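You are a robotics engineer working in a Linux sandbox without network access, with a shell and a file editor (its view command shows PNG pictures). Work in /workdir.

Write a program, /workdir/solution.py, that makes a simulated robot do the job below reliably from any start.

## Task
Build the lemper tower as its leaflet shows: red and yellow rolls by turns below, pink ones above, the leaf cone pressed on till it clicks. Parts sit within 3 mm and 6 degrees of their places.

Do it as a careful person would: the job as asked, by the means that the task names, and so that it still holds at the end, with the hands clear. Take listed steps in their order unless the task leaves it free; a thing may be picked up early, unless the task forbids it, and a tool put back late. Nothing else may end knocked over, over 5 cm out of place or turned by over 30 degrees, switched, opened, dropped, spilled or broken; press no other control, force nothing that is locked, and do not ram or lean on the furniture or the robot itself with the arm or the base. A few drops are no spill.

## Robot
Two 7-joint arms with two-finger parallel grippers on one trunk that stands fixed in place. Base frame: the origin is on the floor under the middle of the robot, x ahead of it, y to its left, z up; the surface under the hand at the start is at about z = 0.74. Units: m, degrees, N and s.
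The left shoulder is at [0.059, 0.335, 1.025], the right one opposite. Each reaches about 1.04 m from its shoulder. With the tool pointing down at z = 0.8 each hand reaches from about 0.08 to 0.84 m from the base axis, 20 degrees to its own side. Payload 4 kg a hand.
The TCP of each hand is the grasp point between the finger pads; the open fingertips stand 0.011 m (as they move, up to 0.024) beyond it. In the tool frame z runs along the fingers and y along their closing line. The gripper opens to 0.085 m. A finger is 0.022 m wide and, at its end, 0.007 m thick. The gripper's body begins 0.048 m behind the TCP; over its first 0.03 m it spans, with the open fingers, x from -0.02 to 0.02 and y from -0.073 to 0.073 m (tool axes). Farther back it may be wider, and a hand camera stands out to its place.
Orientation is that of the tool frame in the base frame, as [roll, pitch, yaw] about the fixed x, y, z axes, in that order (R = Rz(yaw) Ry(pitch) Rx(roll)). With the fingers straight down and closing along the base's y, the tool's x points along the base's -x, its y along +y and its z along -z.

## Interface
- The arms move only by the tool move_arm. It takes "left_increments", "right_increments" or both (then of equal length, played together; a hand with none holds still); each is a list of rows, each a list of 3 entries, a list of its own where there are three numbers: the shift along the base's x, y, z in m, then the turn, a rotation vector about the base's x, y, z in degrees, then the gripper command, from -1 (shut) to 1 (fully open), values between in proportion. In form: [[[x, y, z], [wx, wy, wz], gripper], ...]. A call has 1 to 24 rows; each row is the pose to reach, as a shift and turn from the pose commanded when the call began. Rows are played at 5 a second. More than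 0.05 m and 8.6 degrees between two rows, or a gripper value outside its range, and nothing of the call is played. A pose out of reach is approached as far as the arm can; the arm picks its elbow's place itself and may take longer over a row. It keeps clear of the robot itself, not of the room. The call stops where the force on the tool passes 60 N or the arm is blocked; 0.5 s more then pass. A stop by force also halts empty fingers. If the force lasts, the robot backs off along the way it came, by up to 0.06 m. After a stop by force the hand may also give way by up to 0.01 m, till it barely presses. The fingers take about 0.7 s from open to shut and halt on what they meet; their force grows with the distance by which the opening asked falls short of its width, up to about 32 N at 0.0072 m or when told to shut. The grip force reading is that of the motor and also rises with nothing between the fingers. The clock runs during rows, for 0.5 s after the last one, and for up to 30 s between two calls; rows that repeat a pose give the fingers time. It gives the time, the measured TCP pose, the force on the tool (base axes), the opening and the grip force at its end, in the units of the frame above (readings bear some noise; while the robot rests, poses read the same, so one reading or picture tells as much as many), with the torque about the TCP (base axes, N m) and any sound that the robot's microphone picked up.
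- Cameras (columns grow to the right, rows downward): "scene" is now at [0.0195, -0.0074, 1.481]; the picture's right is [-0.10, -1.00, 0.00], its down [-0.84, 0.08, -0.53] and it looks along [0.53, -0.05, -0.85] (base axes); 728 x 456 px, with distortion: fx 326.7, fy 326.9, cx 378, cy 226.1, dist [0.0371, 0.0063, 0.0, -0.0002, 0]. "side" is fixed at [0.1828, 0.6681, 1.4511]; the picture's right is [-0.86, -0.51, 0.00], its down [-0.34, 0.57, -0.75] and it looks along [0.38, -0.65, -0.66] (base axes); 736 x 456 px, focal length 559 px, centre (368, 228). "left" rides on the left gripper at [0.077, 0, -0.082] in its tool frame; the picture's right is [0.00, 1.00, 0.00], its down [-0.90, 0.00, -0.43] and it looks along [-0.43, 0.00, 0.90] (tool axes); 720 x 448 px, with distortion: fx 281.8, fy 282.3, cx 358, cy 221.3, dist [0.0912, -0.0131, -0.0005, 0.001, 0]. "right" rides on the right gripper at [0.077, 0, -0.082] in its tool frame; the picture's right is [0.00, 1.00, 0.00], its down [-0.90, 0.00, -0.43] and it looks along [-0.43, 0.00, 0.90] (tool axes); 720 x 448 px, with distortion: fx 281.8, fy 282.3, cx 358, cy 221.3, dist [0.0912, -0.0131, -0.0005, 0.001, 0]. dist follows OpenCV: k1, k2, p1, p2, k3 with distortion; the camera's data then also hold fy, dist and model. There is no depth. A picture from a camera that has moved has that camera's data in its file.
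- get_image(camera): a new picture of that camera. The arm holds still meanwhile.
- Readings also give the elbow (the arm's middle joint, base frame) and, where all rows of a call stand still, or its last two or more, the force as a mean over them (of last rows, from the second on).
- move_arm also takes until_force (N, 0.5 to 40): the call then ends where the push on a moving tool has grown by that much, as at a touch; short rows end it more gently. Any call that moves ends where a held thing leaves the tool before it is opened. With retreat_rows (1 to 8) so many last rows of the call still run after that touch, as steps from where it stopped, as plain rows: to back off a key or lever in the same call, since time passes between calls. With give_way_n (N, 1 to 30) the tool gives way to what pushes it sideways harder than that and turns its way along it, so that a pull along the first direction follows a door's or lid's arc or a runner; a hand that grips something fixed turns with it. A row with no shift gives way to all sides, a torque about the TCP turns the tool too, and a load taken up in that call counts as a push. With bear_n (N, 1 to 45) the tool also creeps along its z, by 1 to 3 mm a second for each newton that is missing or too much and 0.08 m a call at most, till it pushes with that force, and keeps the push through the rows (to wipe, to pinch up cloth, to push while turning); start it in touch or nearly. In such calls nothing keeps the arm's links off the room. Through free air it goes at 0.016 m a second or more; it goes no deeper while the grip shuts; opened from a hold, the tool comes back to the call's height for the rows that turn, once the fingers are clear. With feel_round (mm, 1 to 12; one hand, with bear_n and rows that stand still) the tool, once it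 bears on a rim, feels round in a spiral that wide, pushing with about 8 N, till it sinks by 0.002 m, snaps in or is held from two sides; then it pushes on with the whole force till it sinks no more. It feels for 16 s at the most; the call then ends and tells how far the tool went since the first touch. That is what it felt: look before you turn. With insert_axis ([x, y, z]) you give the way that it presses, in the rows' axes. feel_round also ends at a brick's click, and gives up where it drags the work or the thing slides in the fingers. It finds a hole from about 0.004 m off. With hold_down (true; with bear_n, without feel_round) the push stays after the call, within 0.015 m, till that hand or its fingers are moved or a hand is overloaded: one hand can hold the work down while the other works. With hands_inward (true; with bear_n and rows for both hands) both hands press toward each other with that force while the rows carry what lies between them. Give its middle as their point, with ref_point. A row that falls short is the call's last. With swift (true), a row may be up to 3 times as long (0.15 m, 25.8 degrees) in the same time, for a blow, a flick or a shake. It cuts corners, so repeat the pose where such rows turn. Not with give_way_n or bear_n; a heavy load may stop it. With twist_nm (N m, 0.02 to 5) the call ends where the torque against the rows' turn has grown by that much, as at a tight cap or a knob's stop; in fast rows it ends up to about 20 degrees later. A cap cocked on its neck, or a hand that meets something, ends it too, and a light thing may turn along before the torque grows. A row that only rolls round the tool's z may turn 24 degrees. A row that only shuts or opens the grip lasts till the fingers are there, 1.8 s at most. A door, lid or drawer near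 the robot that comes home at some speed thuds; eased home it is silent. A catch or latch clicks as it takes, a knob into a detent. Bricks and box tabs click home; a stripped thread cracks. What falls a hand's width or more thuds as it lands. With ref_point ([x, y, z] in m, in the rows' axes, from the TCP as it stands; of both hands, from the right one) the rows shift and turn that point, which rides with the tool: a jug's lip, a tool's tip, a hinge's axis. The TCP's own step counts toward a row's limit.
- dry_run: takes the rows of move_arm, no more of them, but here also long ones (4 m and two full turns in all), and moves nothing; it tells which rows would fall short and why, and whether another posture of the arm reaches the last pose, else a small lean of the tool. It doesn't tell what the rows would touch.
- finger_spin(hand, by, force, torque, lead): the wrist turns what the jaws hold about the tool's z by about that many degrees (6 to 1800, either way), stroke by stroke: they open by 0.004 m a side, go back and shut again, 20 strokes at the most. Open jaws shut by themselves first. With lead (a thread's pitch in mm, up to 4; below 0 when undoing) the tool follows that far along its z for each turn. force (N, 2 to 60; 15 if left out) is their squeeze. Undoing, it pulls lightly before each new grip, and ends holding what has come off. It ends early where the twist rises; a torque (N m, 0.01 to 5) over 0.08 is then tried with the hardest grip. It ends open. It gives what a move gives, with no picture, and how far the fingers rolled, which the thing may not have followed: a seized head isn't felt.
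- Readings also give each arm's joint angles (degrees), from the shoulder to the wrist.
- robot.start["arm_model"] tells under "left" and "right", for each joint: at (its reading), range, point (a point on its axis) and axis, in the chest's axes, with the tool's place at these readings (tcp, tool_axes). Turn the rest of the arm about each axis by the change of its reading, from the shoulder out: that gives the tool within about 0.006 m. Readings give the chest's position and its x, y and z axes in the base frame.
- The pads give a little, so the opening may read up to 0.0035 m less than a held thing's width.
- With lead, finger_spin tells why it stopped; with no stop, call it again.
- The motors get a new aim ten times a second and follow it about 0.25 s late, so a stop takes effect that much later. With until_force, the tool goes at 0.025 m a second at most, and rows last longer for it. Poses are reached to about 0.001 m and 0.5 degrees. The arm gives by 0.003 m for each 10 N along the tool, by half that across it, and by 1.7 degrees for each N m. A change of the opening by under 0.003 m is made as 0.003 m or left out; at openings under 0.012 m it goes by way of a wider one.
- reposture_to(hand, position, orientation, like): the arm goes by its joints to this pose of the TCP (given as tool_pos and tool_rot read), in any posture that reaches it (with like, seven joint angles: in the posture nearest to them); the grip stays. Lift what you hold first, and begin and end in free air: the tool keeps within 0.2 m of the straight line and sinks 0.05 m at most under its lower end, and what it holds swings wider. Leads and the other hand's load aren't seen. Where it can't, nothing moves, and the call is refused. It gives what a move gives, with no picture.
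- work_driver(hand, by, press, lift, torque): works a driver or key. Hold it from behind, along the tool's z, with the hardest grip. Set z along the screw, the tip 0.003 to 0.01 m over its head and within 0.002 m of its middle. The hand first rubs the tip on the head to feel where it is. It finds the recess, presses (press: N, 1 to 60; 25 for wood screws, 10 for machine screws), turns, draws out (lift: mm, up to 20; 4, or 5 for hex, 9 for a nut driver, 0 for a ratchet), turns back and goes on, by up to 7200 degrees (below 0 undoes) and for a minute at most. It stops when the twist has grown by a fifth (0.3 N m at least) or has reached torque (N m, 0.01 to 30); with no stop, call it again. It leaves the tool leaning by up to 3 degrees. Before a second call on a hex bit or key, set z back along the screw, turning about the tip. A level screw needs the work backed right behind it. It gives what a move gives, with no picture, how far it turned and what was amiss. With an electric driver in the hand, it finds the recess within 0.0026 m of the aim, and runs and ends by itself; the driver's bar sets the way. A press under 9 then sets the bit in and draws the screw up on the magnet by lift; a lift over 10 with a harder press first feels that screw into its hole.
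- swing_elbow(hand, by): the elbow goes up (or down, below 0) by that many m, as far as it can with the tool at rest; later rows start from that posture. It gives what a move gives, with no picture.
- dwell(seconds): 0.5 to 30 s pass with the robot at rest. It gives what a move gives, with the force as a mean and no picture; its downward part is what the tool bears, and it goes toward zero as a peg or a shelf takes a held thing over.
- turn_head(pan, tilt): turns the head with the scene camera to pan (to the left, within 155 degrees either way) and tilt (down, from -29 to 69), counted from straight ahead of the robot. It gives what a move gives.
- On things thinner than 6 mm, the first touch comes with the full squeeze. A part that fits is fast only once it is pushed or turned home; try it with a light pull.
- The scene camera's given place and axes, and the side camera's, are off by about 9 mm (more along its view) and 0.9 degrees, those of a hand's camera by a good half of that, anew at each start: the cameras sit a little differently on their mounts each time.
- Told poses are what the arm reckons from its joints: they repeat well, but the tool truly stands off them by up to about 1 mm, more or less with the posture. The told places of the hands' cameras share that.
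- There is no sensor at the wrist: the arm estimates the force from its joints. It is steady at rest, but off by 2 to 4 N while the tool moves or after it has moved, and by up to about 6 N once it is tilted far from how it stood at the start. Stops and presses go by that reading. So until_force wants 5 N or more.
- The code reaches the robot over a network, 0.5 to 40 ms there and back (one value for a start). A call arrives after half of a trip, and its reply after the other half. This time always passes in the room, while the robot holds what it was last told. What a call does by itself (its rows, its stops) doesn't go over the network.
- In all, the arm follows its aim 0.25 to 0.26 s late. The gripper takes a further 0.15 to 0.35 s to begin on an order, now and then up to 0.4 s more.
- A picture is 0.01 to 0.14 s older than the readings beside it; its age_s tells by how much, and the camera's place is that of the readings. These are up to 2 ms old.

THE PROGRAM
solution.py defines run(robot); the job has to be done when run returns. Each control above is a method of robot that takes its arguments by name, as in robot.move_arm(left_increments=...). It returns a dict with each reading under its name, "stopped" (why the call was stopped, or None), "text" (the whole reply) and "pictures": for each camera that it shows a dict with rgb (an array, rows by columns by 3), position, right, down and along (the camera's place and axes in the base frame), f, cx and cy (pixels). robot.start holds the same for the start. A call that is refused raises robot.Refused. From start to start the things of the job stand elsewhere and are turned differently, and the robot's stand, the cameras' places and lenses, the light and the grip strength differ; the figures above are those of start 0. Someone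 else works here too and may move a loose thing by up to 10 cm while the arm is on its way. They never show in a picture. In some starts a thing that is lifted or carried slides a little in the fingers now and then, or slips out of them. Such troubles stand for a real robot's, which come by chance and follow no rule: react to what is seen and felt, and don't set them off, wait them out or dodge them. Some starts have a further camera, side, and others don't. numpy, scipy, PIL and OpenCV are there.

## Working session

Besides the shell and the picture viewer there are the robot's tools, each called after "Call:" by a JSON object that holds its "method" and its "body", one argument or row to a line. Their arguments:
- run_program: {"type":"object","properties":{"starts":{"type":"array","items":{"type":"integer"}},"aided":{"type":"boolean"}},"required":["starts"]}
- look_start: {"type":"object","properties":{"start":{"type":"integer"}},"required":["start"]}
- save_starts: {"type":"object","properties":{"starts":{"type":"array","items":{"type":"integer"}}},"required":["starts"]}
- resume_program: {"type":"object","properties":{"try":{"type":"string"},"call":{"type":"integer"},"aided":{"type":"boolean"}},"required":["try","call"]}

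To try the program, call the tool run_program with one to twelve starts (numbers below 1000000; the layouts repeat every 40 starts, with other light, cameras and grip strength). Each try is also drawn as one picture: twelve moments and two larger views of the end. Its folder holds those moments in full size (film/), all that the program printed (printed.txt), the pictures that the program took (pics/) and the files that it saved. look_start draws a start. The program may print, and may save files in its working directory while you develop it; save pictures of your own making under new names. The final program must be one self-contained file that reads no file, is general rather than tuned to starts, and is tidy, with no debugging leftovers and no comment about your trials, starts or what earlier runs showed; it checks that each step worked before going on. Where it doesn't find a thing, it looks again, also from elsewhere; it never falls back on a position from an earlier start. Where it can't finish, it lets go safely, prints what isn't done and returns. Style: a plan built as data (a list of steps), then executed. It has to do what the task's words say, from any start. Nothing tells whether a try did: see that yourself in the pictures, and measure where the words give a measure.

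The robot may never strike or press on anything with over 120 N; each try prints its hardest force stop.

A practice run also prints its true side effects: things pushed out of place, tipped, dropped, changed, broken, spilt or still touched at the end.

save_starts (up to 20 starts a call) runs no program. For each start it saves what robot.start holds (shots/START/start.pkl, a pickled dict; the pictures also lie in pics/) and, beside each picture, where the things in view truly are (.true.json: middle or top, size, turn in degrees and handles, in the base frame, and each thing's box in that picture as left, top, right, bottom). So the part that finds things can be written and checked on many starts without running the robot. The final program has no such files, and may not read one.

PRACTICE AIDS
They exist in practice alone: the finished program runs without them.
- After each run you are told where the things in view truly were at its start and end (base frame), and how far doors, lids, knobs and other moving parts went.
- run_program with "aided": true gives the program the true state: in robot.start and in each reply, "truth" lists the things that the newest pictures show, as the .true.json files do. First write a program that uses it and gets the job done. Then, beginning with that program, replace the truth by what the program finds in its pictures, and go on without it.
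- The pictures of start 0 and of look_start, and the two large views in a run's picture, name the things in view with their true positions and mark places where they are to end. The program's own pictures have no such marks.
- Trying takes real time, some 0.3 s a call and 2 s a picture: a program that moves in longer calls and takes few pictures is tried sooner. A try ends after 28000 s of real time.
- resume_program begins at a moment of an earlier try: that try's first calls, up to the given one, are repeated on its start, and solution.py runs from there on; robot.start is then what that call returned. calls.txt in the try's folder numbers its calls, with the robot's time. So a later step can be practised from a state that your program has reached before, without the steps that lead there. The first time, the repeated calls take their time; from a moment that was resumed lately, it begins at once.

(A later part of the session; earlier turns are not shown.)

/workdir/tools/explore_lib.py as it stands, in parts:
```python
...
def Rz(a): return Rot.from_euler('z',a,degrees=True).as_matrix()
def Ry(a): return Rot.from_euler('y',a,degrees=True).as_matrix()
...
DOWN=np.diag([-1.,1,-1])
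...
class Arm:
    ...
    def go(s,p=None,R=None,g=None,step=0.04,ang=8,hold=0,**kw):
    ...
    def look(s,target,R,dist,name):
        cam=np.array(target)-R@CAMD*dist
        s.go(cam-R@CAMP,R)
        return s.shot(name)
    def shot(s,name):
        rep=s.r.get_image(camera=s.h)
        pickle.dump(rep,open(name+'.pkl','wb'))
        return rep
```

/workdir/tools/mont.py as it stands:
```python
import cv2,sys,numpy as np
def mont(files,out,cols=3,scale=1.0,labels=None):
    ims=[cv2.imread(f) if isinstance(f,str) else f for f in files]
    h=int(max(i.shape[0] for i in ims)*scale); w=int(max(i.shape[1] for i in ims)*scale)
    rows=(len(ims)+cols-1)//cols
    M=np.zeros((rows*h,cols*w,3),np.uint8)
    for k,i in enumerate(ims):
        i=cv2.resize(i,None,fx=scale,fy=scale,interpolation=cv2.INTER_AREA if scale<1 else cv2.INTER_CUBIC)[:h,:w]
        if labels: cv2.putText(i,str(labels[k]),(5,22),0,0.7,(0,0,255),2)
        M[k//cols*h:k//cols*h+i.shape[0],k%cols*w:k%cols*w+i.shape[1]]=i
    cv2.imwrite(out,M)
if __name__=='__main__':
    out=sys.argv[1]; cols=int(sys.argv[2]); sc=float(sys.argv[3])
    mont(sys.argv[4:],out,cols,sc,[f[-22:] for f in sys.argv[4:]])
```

View /workdir/view/a.png

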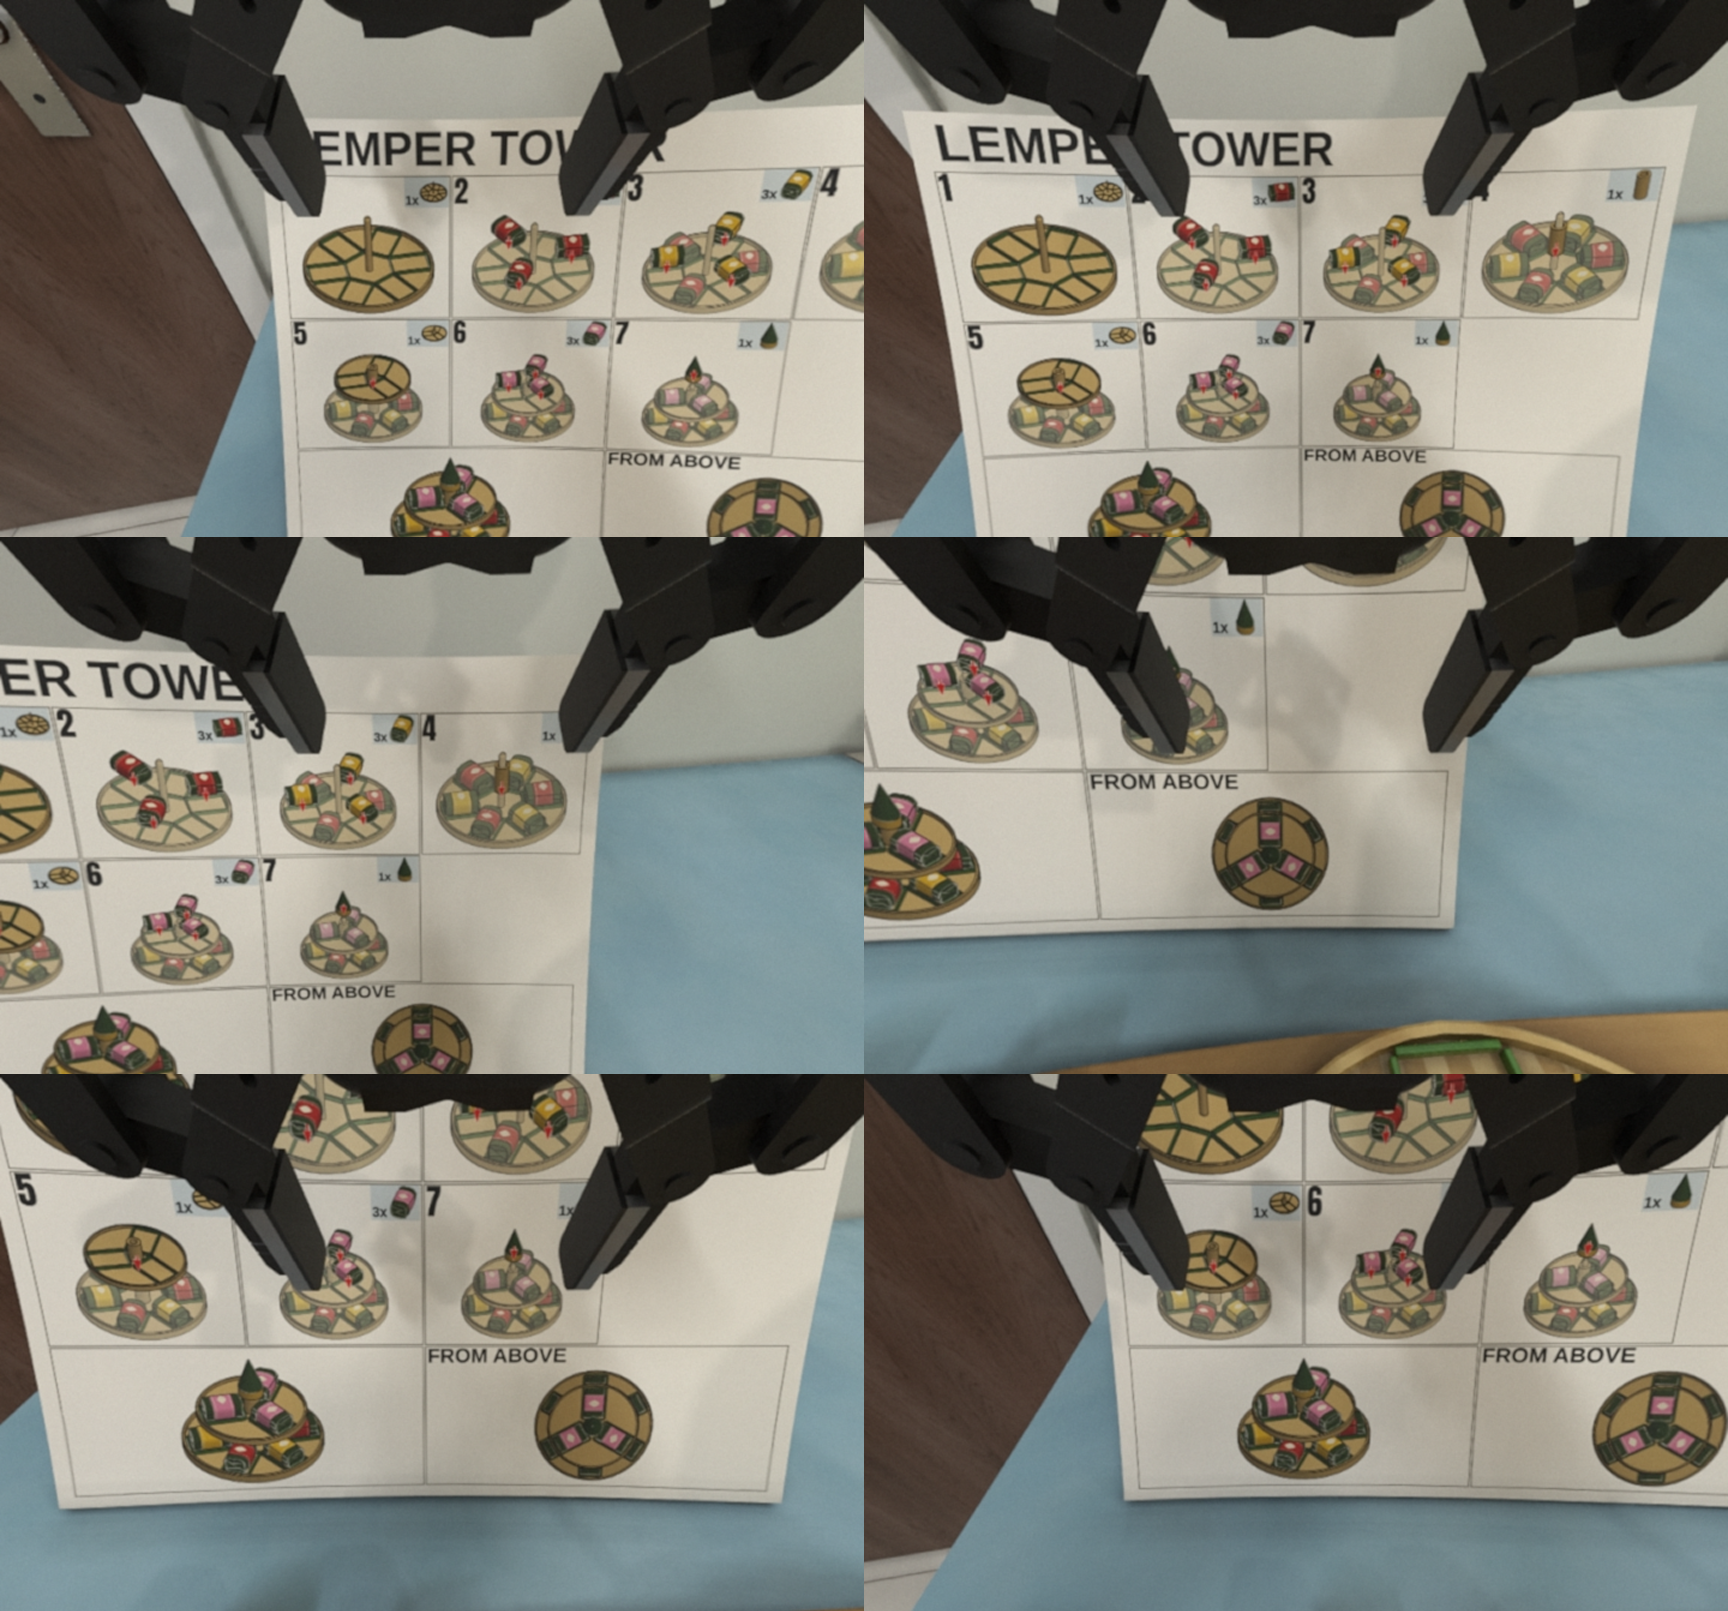

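```bash
cd /workdir; python3 - <<'E'
import sys; sys.path.insert(0,'tools')
from mont import mont
import glob,cv2
f=sorted(glob.glob('runs/003_start0/pics/*.png'))[4:]
mont(f[6:10],'view/a.png',2,1.25)
mont(f[10:],'view/b.png',2,1.25)
i=cv2.rotate(cv2.imread(f[4]),cv2.ROTATE_180)
a=cv2.resize(i[225:350,140:285],None,fx=5,fy=5,interpolation=cv2.INTER_CUBIC)
b=cv2.resize(i[225:350,425:570],None,fx=5,fy=5,interpolation=cv2.INTER_CUBIC)
mont([a,b],'view/c.png',2,1)
E
```

```text
(no output)
```

View /workdir/view/a.png

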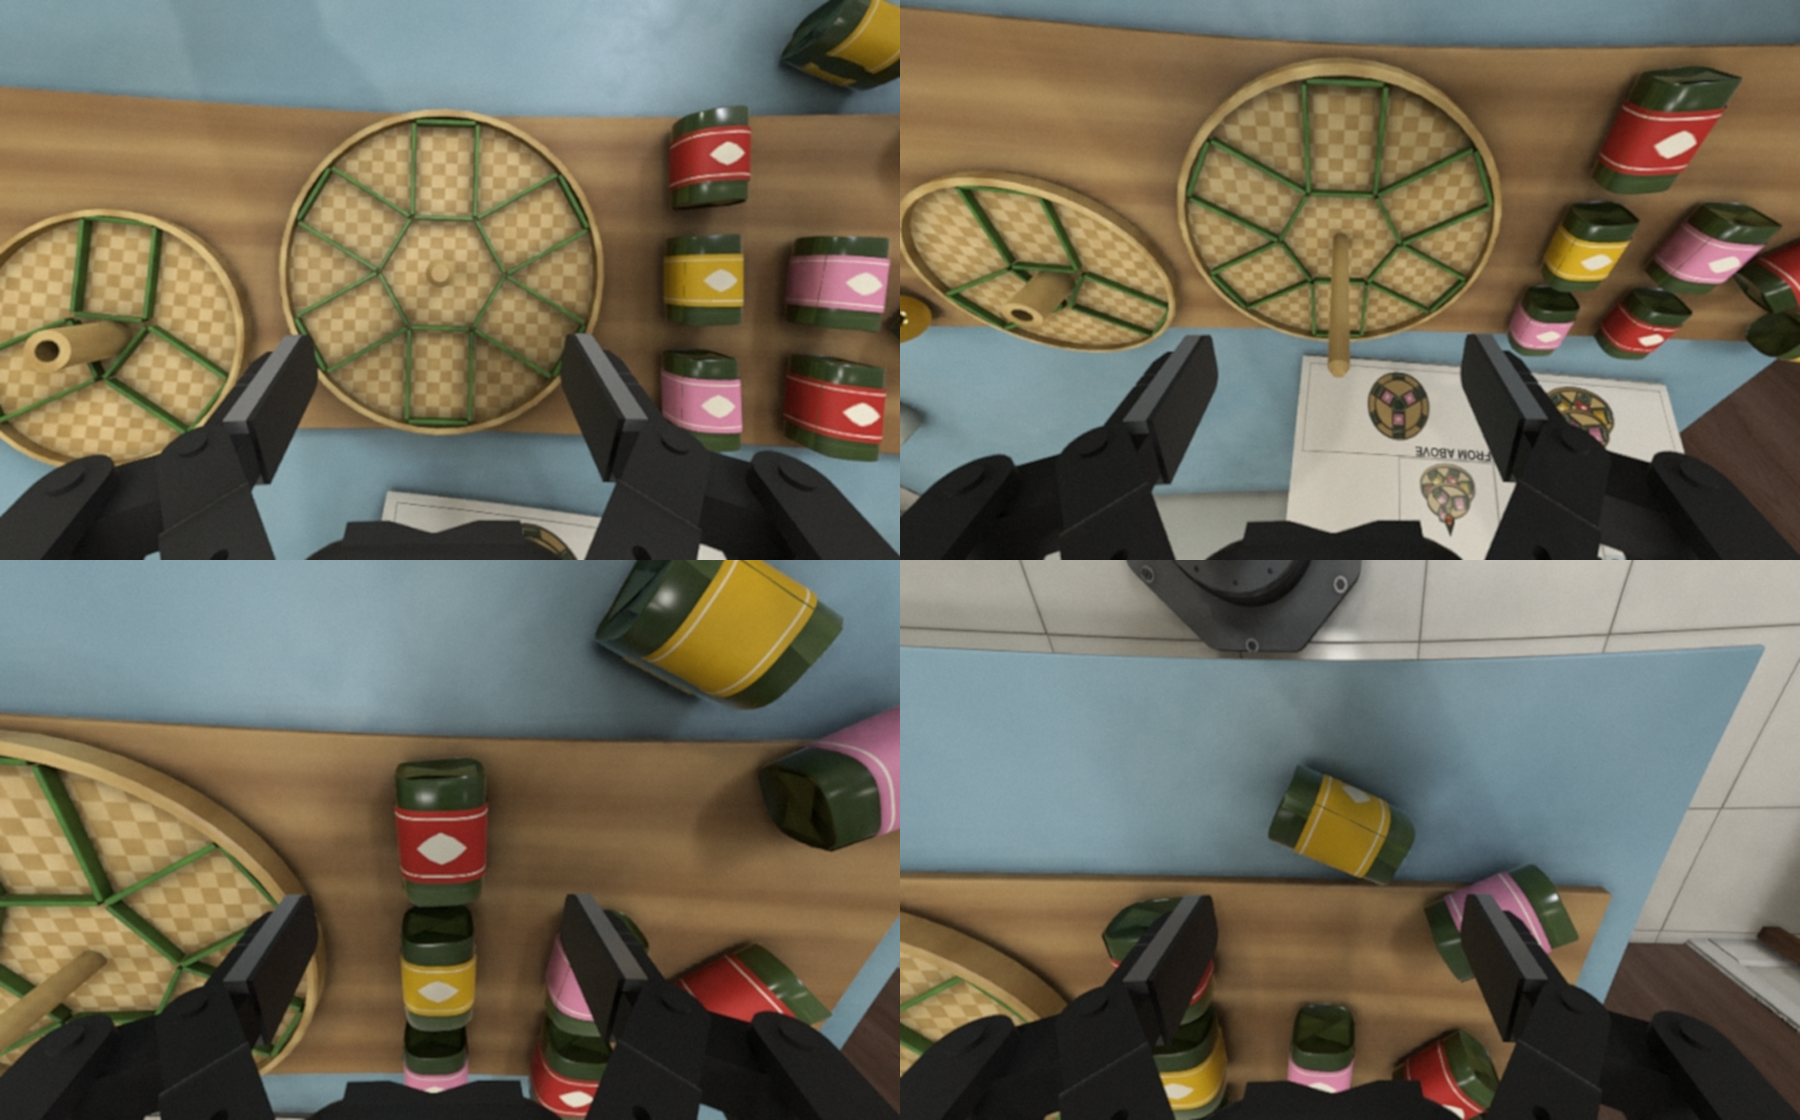

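View /workdir/view/b.png

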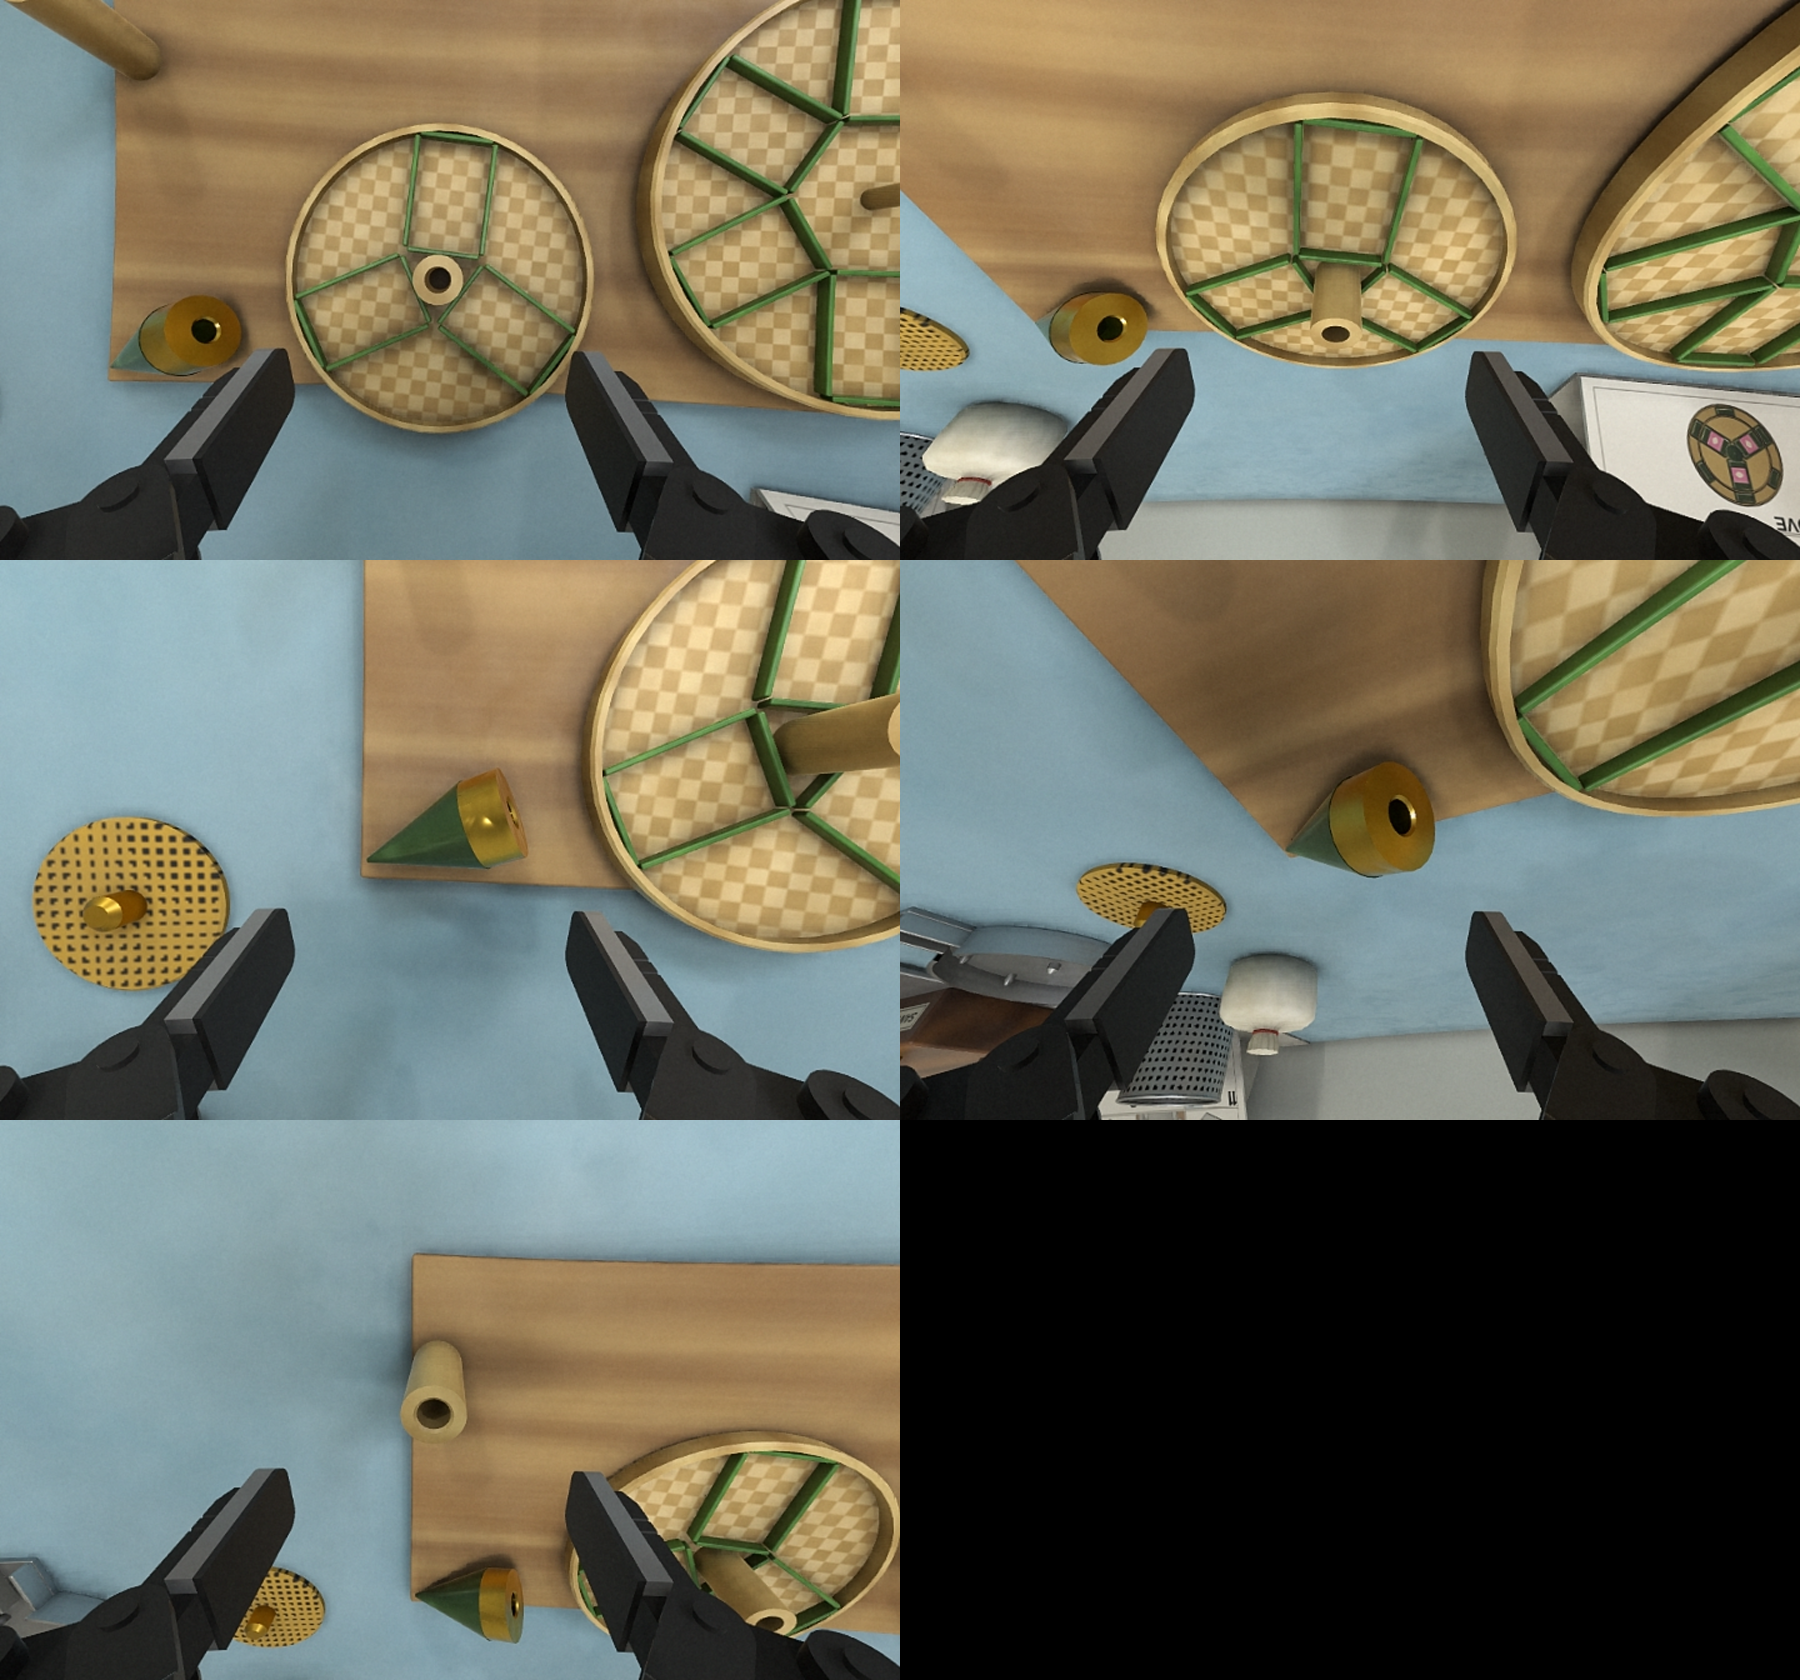

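View /workdir/view/c.png

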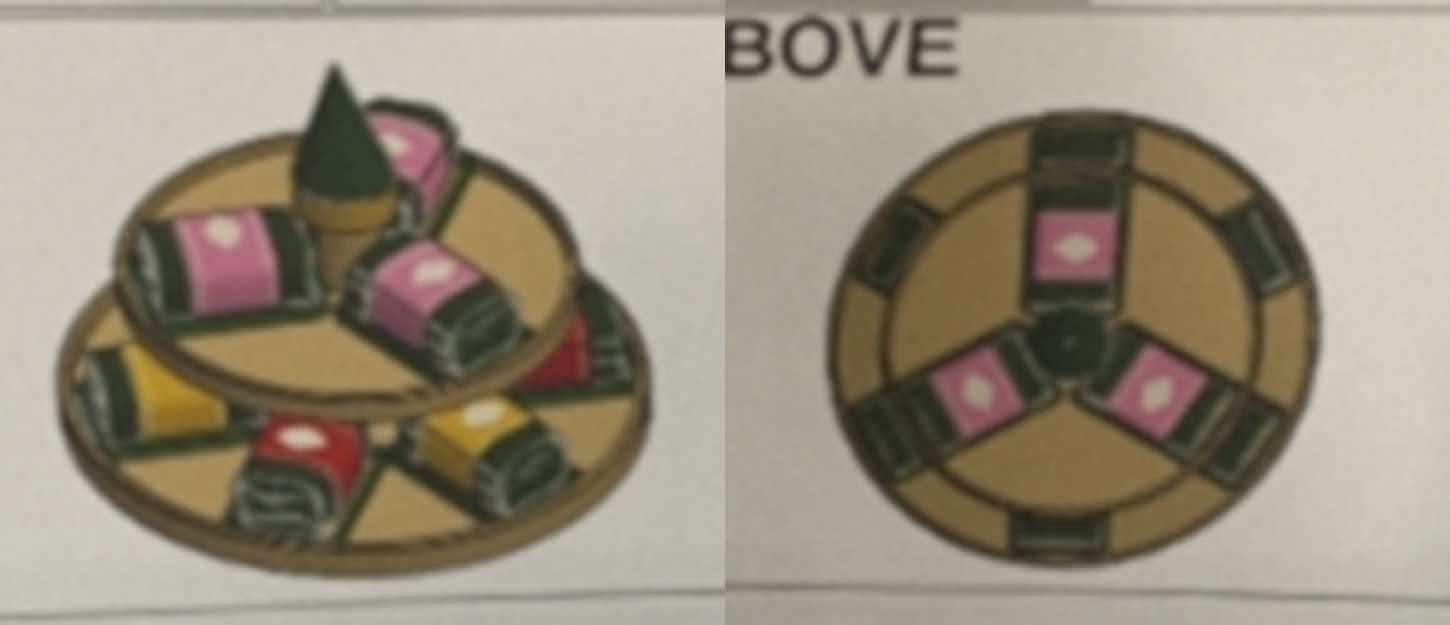

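```bash
cd /workdir
cat > tools/cam.py <<'E'
import numpy as np, cv2, pickle
from scipy.spatial.transform import Rotation as Rot
class Cam:
    def __init__(s,p,delta=None):
        s.rgb=p.get('rgb'); s.p0=np.array(p['position'],float)
        R=np.array([p['right'],p['down'],p['along']],float).T
        u,_,v=np.linalg.svd(R); s.R0=u@v
        s.fx=p['f']; s.fy=p.get('fy',p['f']); s.cx=p['cx']; s.cy=p['cy']; s.d=np.array(p.get('dist',[0]*5),float)
        s.set(np.zeros(6) if delta is None else delta)
    def set(s,d):
        s.p=s.p0+s.R0@d[:3]; s.R=s.R0@Rot.from_rotvec(d[3:]).as_matrix()
    def proj(s,P):
        q=(np.asarray(P)-s.p)@s.R; x=q[...,0]/q[...,2]; y=q[...,1]/q[...,2]; r=x*x+y*y
        k1,k2,p1,p2,k3=s.d; g=1+r*(k1+r*(k2+r*k3))
        return np.stack([s.fx*(x*g+2*p1*x*y+p2*(r+2*x*x))+s.cx, s.fy*(y*g+p1*(r+2*y*y)+2*p2*x*y)+s.cy],-1)
    def ray(s,uv):
        K=np.array([[s.fx,0,s.cx],[0,s.fy,s.cy],[0,0,1]])
        n=cv2.undistortPoints(np.array(uv,float).reshape(-1,1,2),K,s.d).reshape(-1,2)
        return np.c_[n,np.ones(len(n))]@s.R.T
    def onz(s,uv,z):
        r=s.ray(uv); return s.p+r*((z-s.p[2])/r[:,2])[:,None]
    def rect(s,o,ex,ey,half,res):
        t=np.arange(-half,half+1e-9,res); X,Y=np.meshgrid(t,-t)
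        P=np.array(o)+X[...,None]*np.array(ex)+Y[...,None]*np.array(ey)
        uv=s.proj(P).astype(np.float32)
        return cv2.remap(s.rgb,uv[...,0],uv[...,1],cv2.INTER_CUBIC)
def load(f):
    r=pickle.load(open(f,'rb')); return Cam(list(r['pictures'].values())[0])
def save(f,rgb): cv2.imwrite(f,rgb[...,::-1])
E
python3 - <<'E'
import sys; sys.path.insert(0,'tools')
from cam import *; from mont import mont
ims=[]
def crop(n,box,s):
    c=load(f'runs/003_start0/{n}.pkl'); x,y,w,h=box
    return cv2.resize(c.rgb[y:y+h,x:x+w,::-1],None,fx=s,fy=s,interpolation=cv2.INTER_CUBIC)
ims=[crop('base1',(300,130,110,180),4),crop('tier0',(300,150,110,120),6),crop('cone0',(280,150,160,120),5),crop('cone1',(300,140,140,130),5),crop('sp0',(295,160,110,120),6),crop('roll0',(295,150,110,130),5.5)]
mont(ims,'view/a.png',3,0.8)
ims=[]
for s in (0,11,20):
    i=cv2.imread(f'shots/{s}/pics/000_side.png'); ims.append(i)
mont([cv2.resize(ims[0][40:230,270:440],None,fx=4,fy=4,interpolation=cv2.INTER_CUBIC),ims[1],ims[2]],'view/b.png',3,0.8)
E
```

```text
(no output)
```

View /workdir/view/a.png

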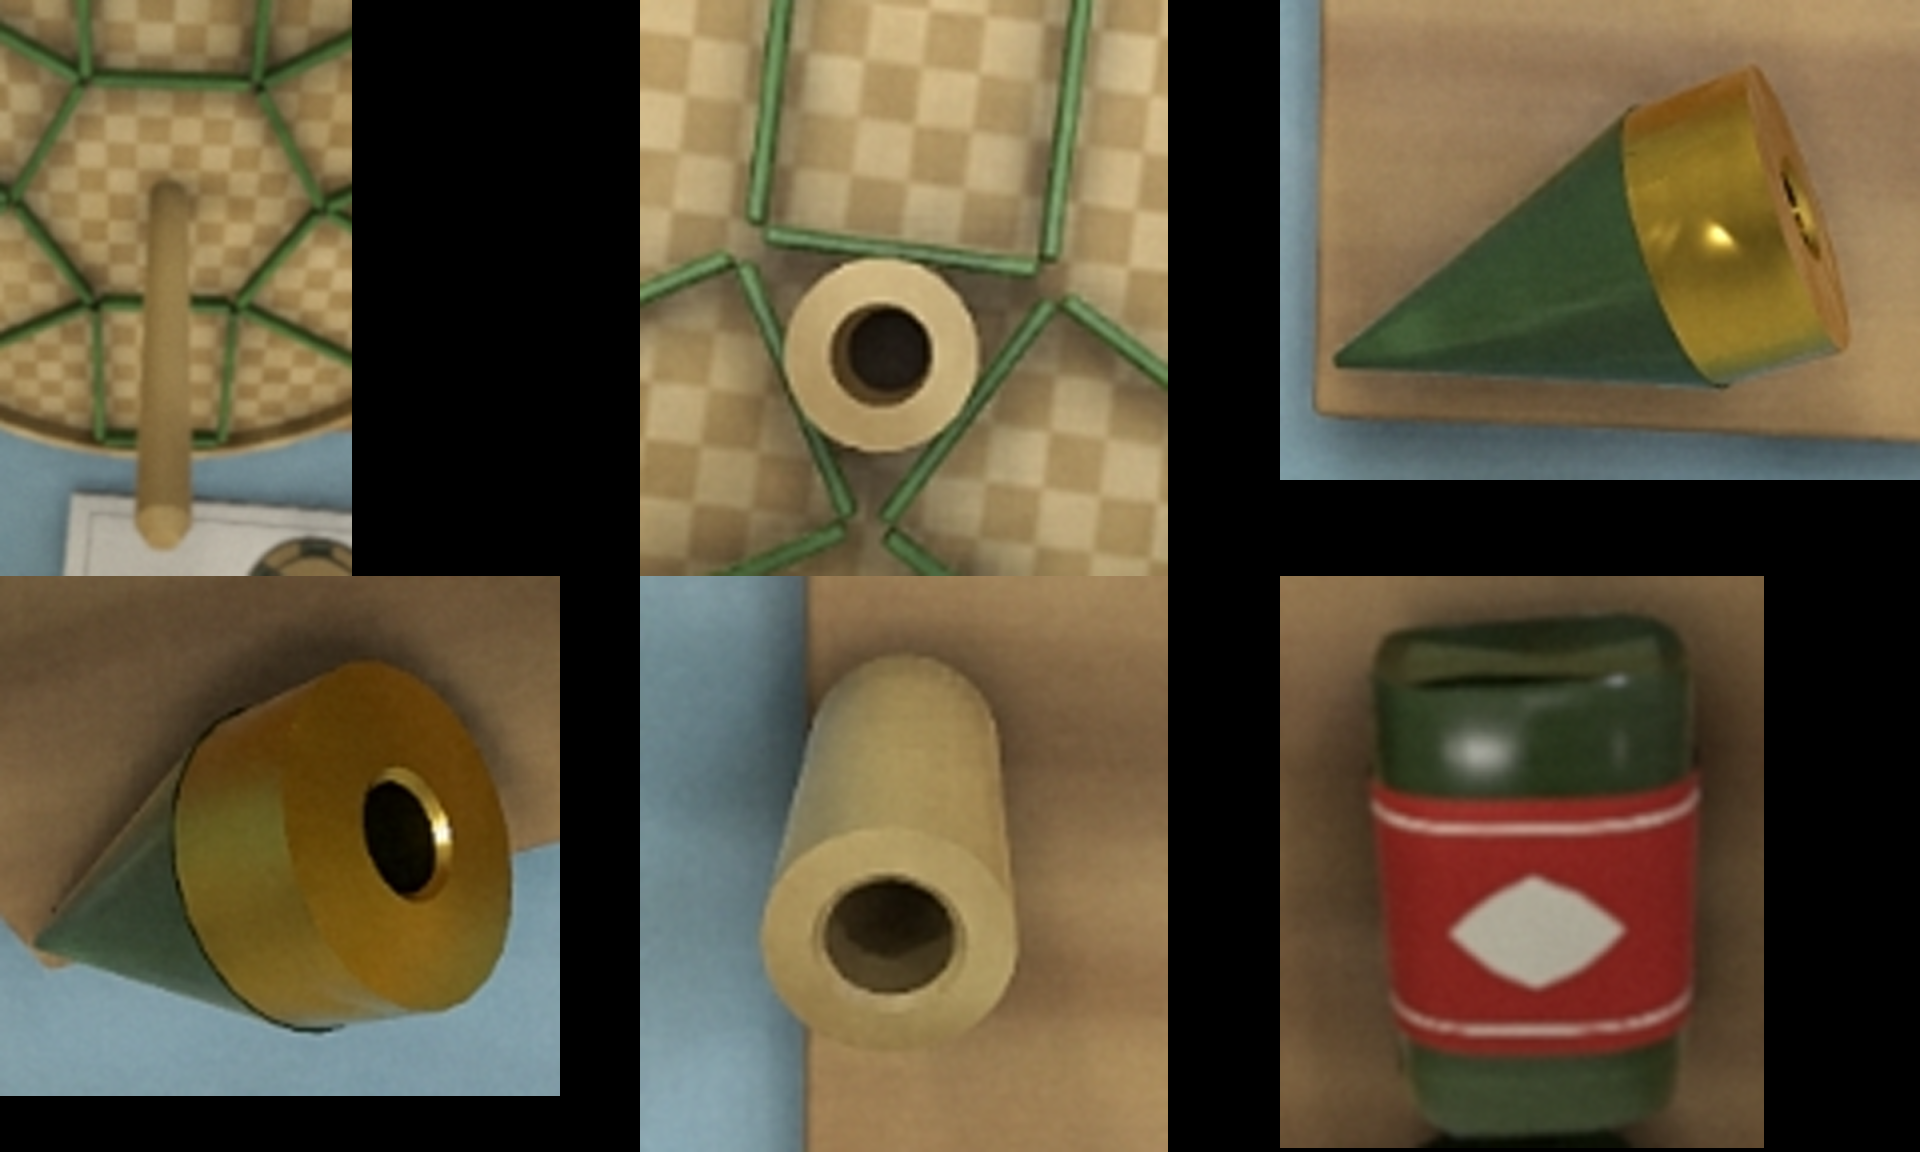

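View /workdir/view/b.png

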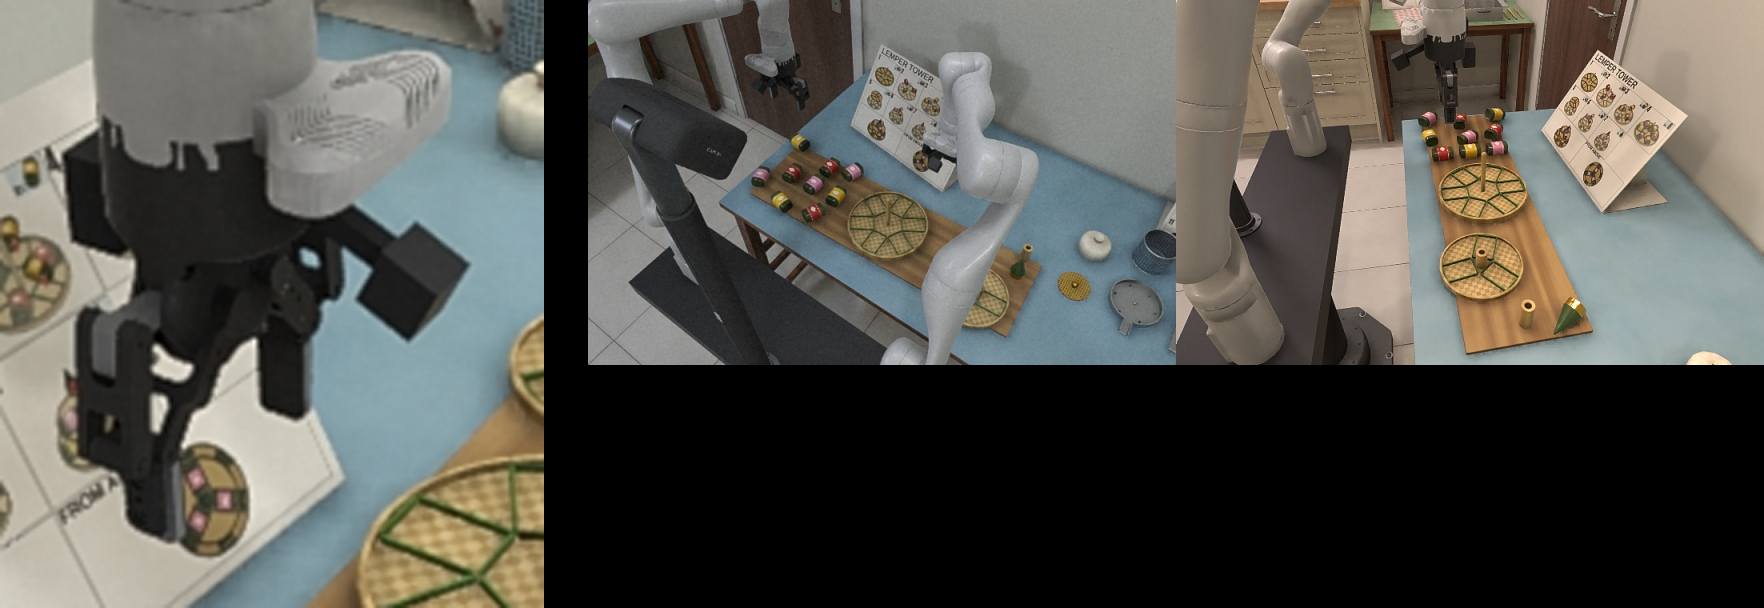

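```bash
cd /workdir; cat tools/explore_lib.py > solution.py; cat >> solution.py <<'E'
def gcmd(w): return float(np.clip(w/0.085*2-1,-1,1))
def run(robot):
    L=Arm(robot,'left'); Rr=Arm(robot,'right')
    # gripper portraits
    Rr.go([0.45,-0.12,0.95],DOWN)
    L.go([0.45,0.25,1.1])
    L.look([0.45,-0.12,1.02],Rz(-90)@Ry(-64.5)@DOWN,0.27,'grip_y')
    Rr.go(None,Rz(90)@DOWN,hold=2); L.shot('grip_x85')
    Rr.go(g=gcmd(0.046),hold=5); L.shot('grip_x46')
    Rr.go(g=gcmd(0.025),hold=5); L.shot('grip_x25')
    Rr.go(None,DOWN,hold=2); L.shot('grip_y25')
    Rr.go([0.4,-0.4,1.05],g=1)
    L.go([0.45,0.2,1.05],DOWN)
    B=[0.472,-0.09,0.765]
    for k,(a,t,d) in enumerate([(0,25,.26),(0,0,.26),(0,-25,.26),(-60,0,.27),(-60,-25,.27),(-120,0,.27),(-180,0,.27),(-180,25,.3),(-90,25,.3)]):
        L.look(B,Rz(a)@Ry(t)@DOWN,d,f'Lbase{k}')
    L.go([0.45,0.1,1.05],Rz(-90)@DOWN)
    Ro=[0.395,0.097,0.766]
    for k,(a,t,d) in enumerate([(-90,20,.16),(-90,-20,.16),(-45,0,.16),(0,20,.16),(0,-10,.16),(0,-35,.16)]):
        L.look(Ro,Rz(a)@Ry(t)@DOWN,d,f'Lroll{k}')
    L.go([0.395,0.097,0.86],Rz(1)@DOWN,g=gcmd(0.05)); L.shot('pre')
    L.go([0.395,0.097,0.776],hold=2); L.shot('at')
    for w in (0.044,0.041,0.038,0.035):
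        r=L.go(g=gcmd(w),hold=5); print(w,r['left_opening'],r['left_grip_force'],r['left_force'])
    L.shot('held0')
    r=L.go([0.395,0.097,0.9],hold=2); print(r['left_opening'],r['left_grip_force'],r['left_force'],[t for t in L.shot('held1')['truth'] if 'red' in t['name']])
    L.go([0.395,0.097,0.777],hold=2)
    L.go(g=gcmd(0.05),hold=5)
    L.go([0.395,0.097,0.9]); L.go([0.45,0.35,1.05],g=1)
    for k,(a,t,d) in enumerate([(0,25,.27),(0,-20,.26),(60,0,.27),(120,0,.27),(170,15,.27),(90,25,.3)]):
        Rr.look(B,Rz(a)@Ry(t)@DOWN,d,f'Rbase{k}')
    for k,(a,t,d) in enumerate([(90,20,.2),(90,-25,.2),(30,-25,.2),(0,0,.2)]):
        Rr.look([0.517,-0.326,0.77],Rz(a)@Ry(t)@DOWN,d,f'Rtier{k}')
    for k,(a,t,d) in enumerate([(0,0,.17),(20,-25,.16),(70,0,.17),(90,-25,.16)]):
        Rr.look([0.559,-0.486,0.765],Rz(a)@Ry(t)@DOWN,d,f'Rcone{k}')
    for k,(a,t,d) in enumerate([(90,-25,.17),(60,20,.18),(0,-25,.17)]):
        Rr.look([0.39,-0.504,0.79],Rz(a)@Ry(t)@DOWN,d,f'Rsp{k}')
E
```

```text
(no output)
```

Call:
{"method": "run_program", "body": {
  "starts": [0],
  "aided": true
}}

```text
start 0: the program ran to its end; ended at 110 s after 94 calls; force stops 2, the hardest at 60 N; side effects: none; picture: runs/004_start0/film.png
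truly, at the start (base frame, m): tower base middle [0.472, -0.09, 0.816], turned -92.0 degrees; bamboo spacer middle [0.39, -0.504, 0.778], turned 103.0 degrees; upper tier middle [0.517, -0.326, 0.773], turned 83.0 degrees; red party roll middle [0.395, 0.097, 0.766], turned -89.0 degrees; yellow party roll middle [0.316, 0.194, 0.759], turned -25.0 degrees; red party roll middle [0.502, 0.262, 0.766], turned 44.0 degrees; yellow party roll middle [0.579, 0.323, 0.766], turned 170.0 degrees; red party roll middle [0.563, 0.177, 0.766], turned -96.0 degrees; yellow party roll middle [0.478, 0.095, 0.766], turned -90.0 degrees; pink party roll middle [0.369, 0.274, 0.766], turned 29.0 degrees; pink party roll middle [0.48, 0.179, 0.766], turned -96.0 degrees; pink party roll middle [0.56, 0.092, 0.766], turned -90.0 degrees; leaf cone middle [0.559, -0.486, 0.762], turned -28.0 degrees; tower parts board middle [0.472, -0.09, 0.744], turned -92.0 degrees; tower leaflet middle [0.761, 0.063, 0.873], turned -97.0 degrees
truly, at the end (base frame, m): tower base middle [0.472, -0.09, 0.816], turned -92.0 degrees; bamboo spacer middle [0.39, -0.504, 0.778], turned 103.0 degrees; upper tier middle [0.517, -0.326, 0.773], turned 83.0 degrees; red party roll middle [0.395, 0.097, 0.766], turned -89.0 degrees; yellow party roll middle [0.319, 0.194, 0.76], turned -26.0 degrees; red party roll middle [0.502, 0.262, 0.766], turned 44.0 degrees; yellow party roll middle [0.579, 0.323, 0.766], turned 170.0 degrees; red party roll middle [0.563, 0.177, 0.766], turned -96.0 degrees; yellow party roll middle [0.478, 0.095, 0.766], turned -90.0 degrees; pink party roll middle [0.369, 0.274, 0.766], turned 29.0 degrees; pink party roll middle [0.48, 0.179, 0.766], turned -96.0 degrees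; pink party roll middle [0.56, 0.092, 0.766], turned -90.0 degrees; leaf cone middle [0.559, -0.486, 0.762], turned -28.0 degrees; sieve disc middle [0.595, -0.635, 0.75], turned -90.0 degrees; drip pan middle [0.619, -0.785, 0.75], turned -90.0 degrees; pulp bag middle [0.735, -0.635, 0.772], turned -90.0 degrees
105.1
left_tool_pos: [0.4499, 0.3501, 1.0496]
left_tool_rot: [175.4, 9.9, -91.3]
left_force: [0.4, -1.9, -0.1]
left_torque: [0.37, 0.23, -0.14]
left_opening: 0.0851
left_grip_force: 0.2
left_joint angles: [-35.5, 25.6, -60.3, 87.7, 29.4, 88.3, 63.8]
left_elbow: [0.1989, 0.4391, 1.4069]
right_tool_pos: [0.3862, -0.5624, 0.8514]
right_tool_rot: [142.7, 3.8, -176.8]
right_force: [1.2, -0.9, -1.2]
right_torque: [0.34, 0.32, 0.02]
right_opening: 0.0851
right_grip_force: 0.0
right_joint angles: [-83.0, 99.2, -115.1, 86.7, 61.8, 108.4, 170.4]
right_elbow: [0.0959, -0.7451, 0.9631]
right joints allow a turn about the tool's z of: [360.0, -10.0]
chest position: [0.0, -0.0001, 1.0249]
chest axes: [[1.0, 0.0, 0.0], [0.0, 1.0, 0.0], [0.0, 0.0, 1.0]]
head pan, tilt: [-5.6, 57.9]
stops so far: 2, the hardest at 60 N
err 0.03227044320158086 t: 107.2
left_tool_pos: [0.4498, 0.3504, 1.0497]
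left_tool_rot: [175.4, 10.0, -91.3]
left_force: [0.2, -2.5, -0.3]
left_torque: [0.33, 0.31, 0.0]
left_opening: 0.0851
left_grip_force: 0.0
left_joint angles: [-35.5, 25.5, -60.3, 87.7, 29.4, 88.3, 63.8]
left_elbow: [0.1981, 0.439, 1.407]
right_tool_pos: [0.4006, -0.5126, 0.8615]
right_tool_rot: [-172.5, 0.1, 155.1]
right_force: [-0.6, -0.2, -1.7]
right_torque: [-0.07, -0.09, -0.05]
right_opening: 0.0851
right_grip_force: 0.0
right_joint angles: [-67.6, 71.6, -97.6, 112.2, 72.8, 96.9, 109.5]
right_elbow: [0.2001, -0.702, 1.1629]
right joints allow a turn about the tool's z of: [360.0, -70.0]
chest position: [0.0, -0.0001, 1.0249]
chest axes: [[1.0, 0.0001, 0.0], [-0.0001, 1.0, 0.0], [0.0, 0.0, 1.0]]
head pan, tilt: [-5.6, 57.9]
stops so far: 2, the hardest at 60 N
err 0.03182131552121911 t: 109.7
left_tool_pos: [0.4499, 0.3501, 1.0497]
left_tool_rot: [175.4, 10.0, -91.3]
left_force: [0.8, -2.6, -0.2]
left_torque: [0.5, 0.21, 0.08]
left_opening: 0.0851
left_grip_force: 0.2
left_joint angles: [-35.5, 25.5, -60.3, 87.7, 29.4, 88.3, 63.8]
left_elbow: [0.199, 0.439, 1.4071]
right_tool_pos: [0.3599, -0.5354, 0.8522]
right_tool_rot: [142.6, 3.5, 93.3]
right_force: [0.1, 0.3, -1.7]
right_torque: [-0.05, -0.06, -0.01]
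right_opening: 0.0851
right_grip_force: 0.1
right_joint angles: [-104.8, 89.5, -108.7, 143.9, 99.6, 72.4, 52.3]
right_elbow: [-0.061, -0.7329, 1.0351]
right joints allow a turn about the tool's z of: [230.0, -120.0]
chest position: [0.0, -0.0001, 1.0249]
chest axes: [[1.0, 0.0, 0.0], [0.0, 1.0, 0.0], [0.0, 0.0, 1.0]]
head pan, tilt: [-5.6, 57.9]
stops so far: 2, the hardest at 60 N
```

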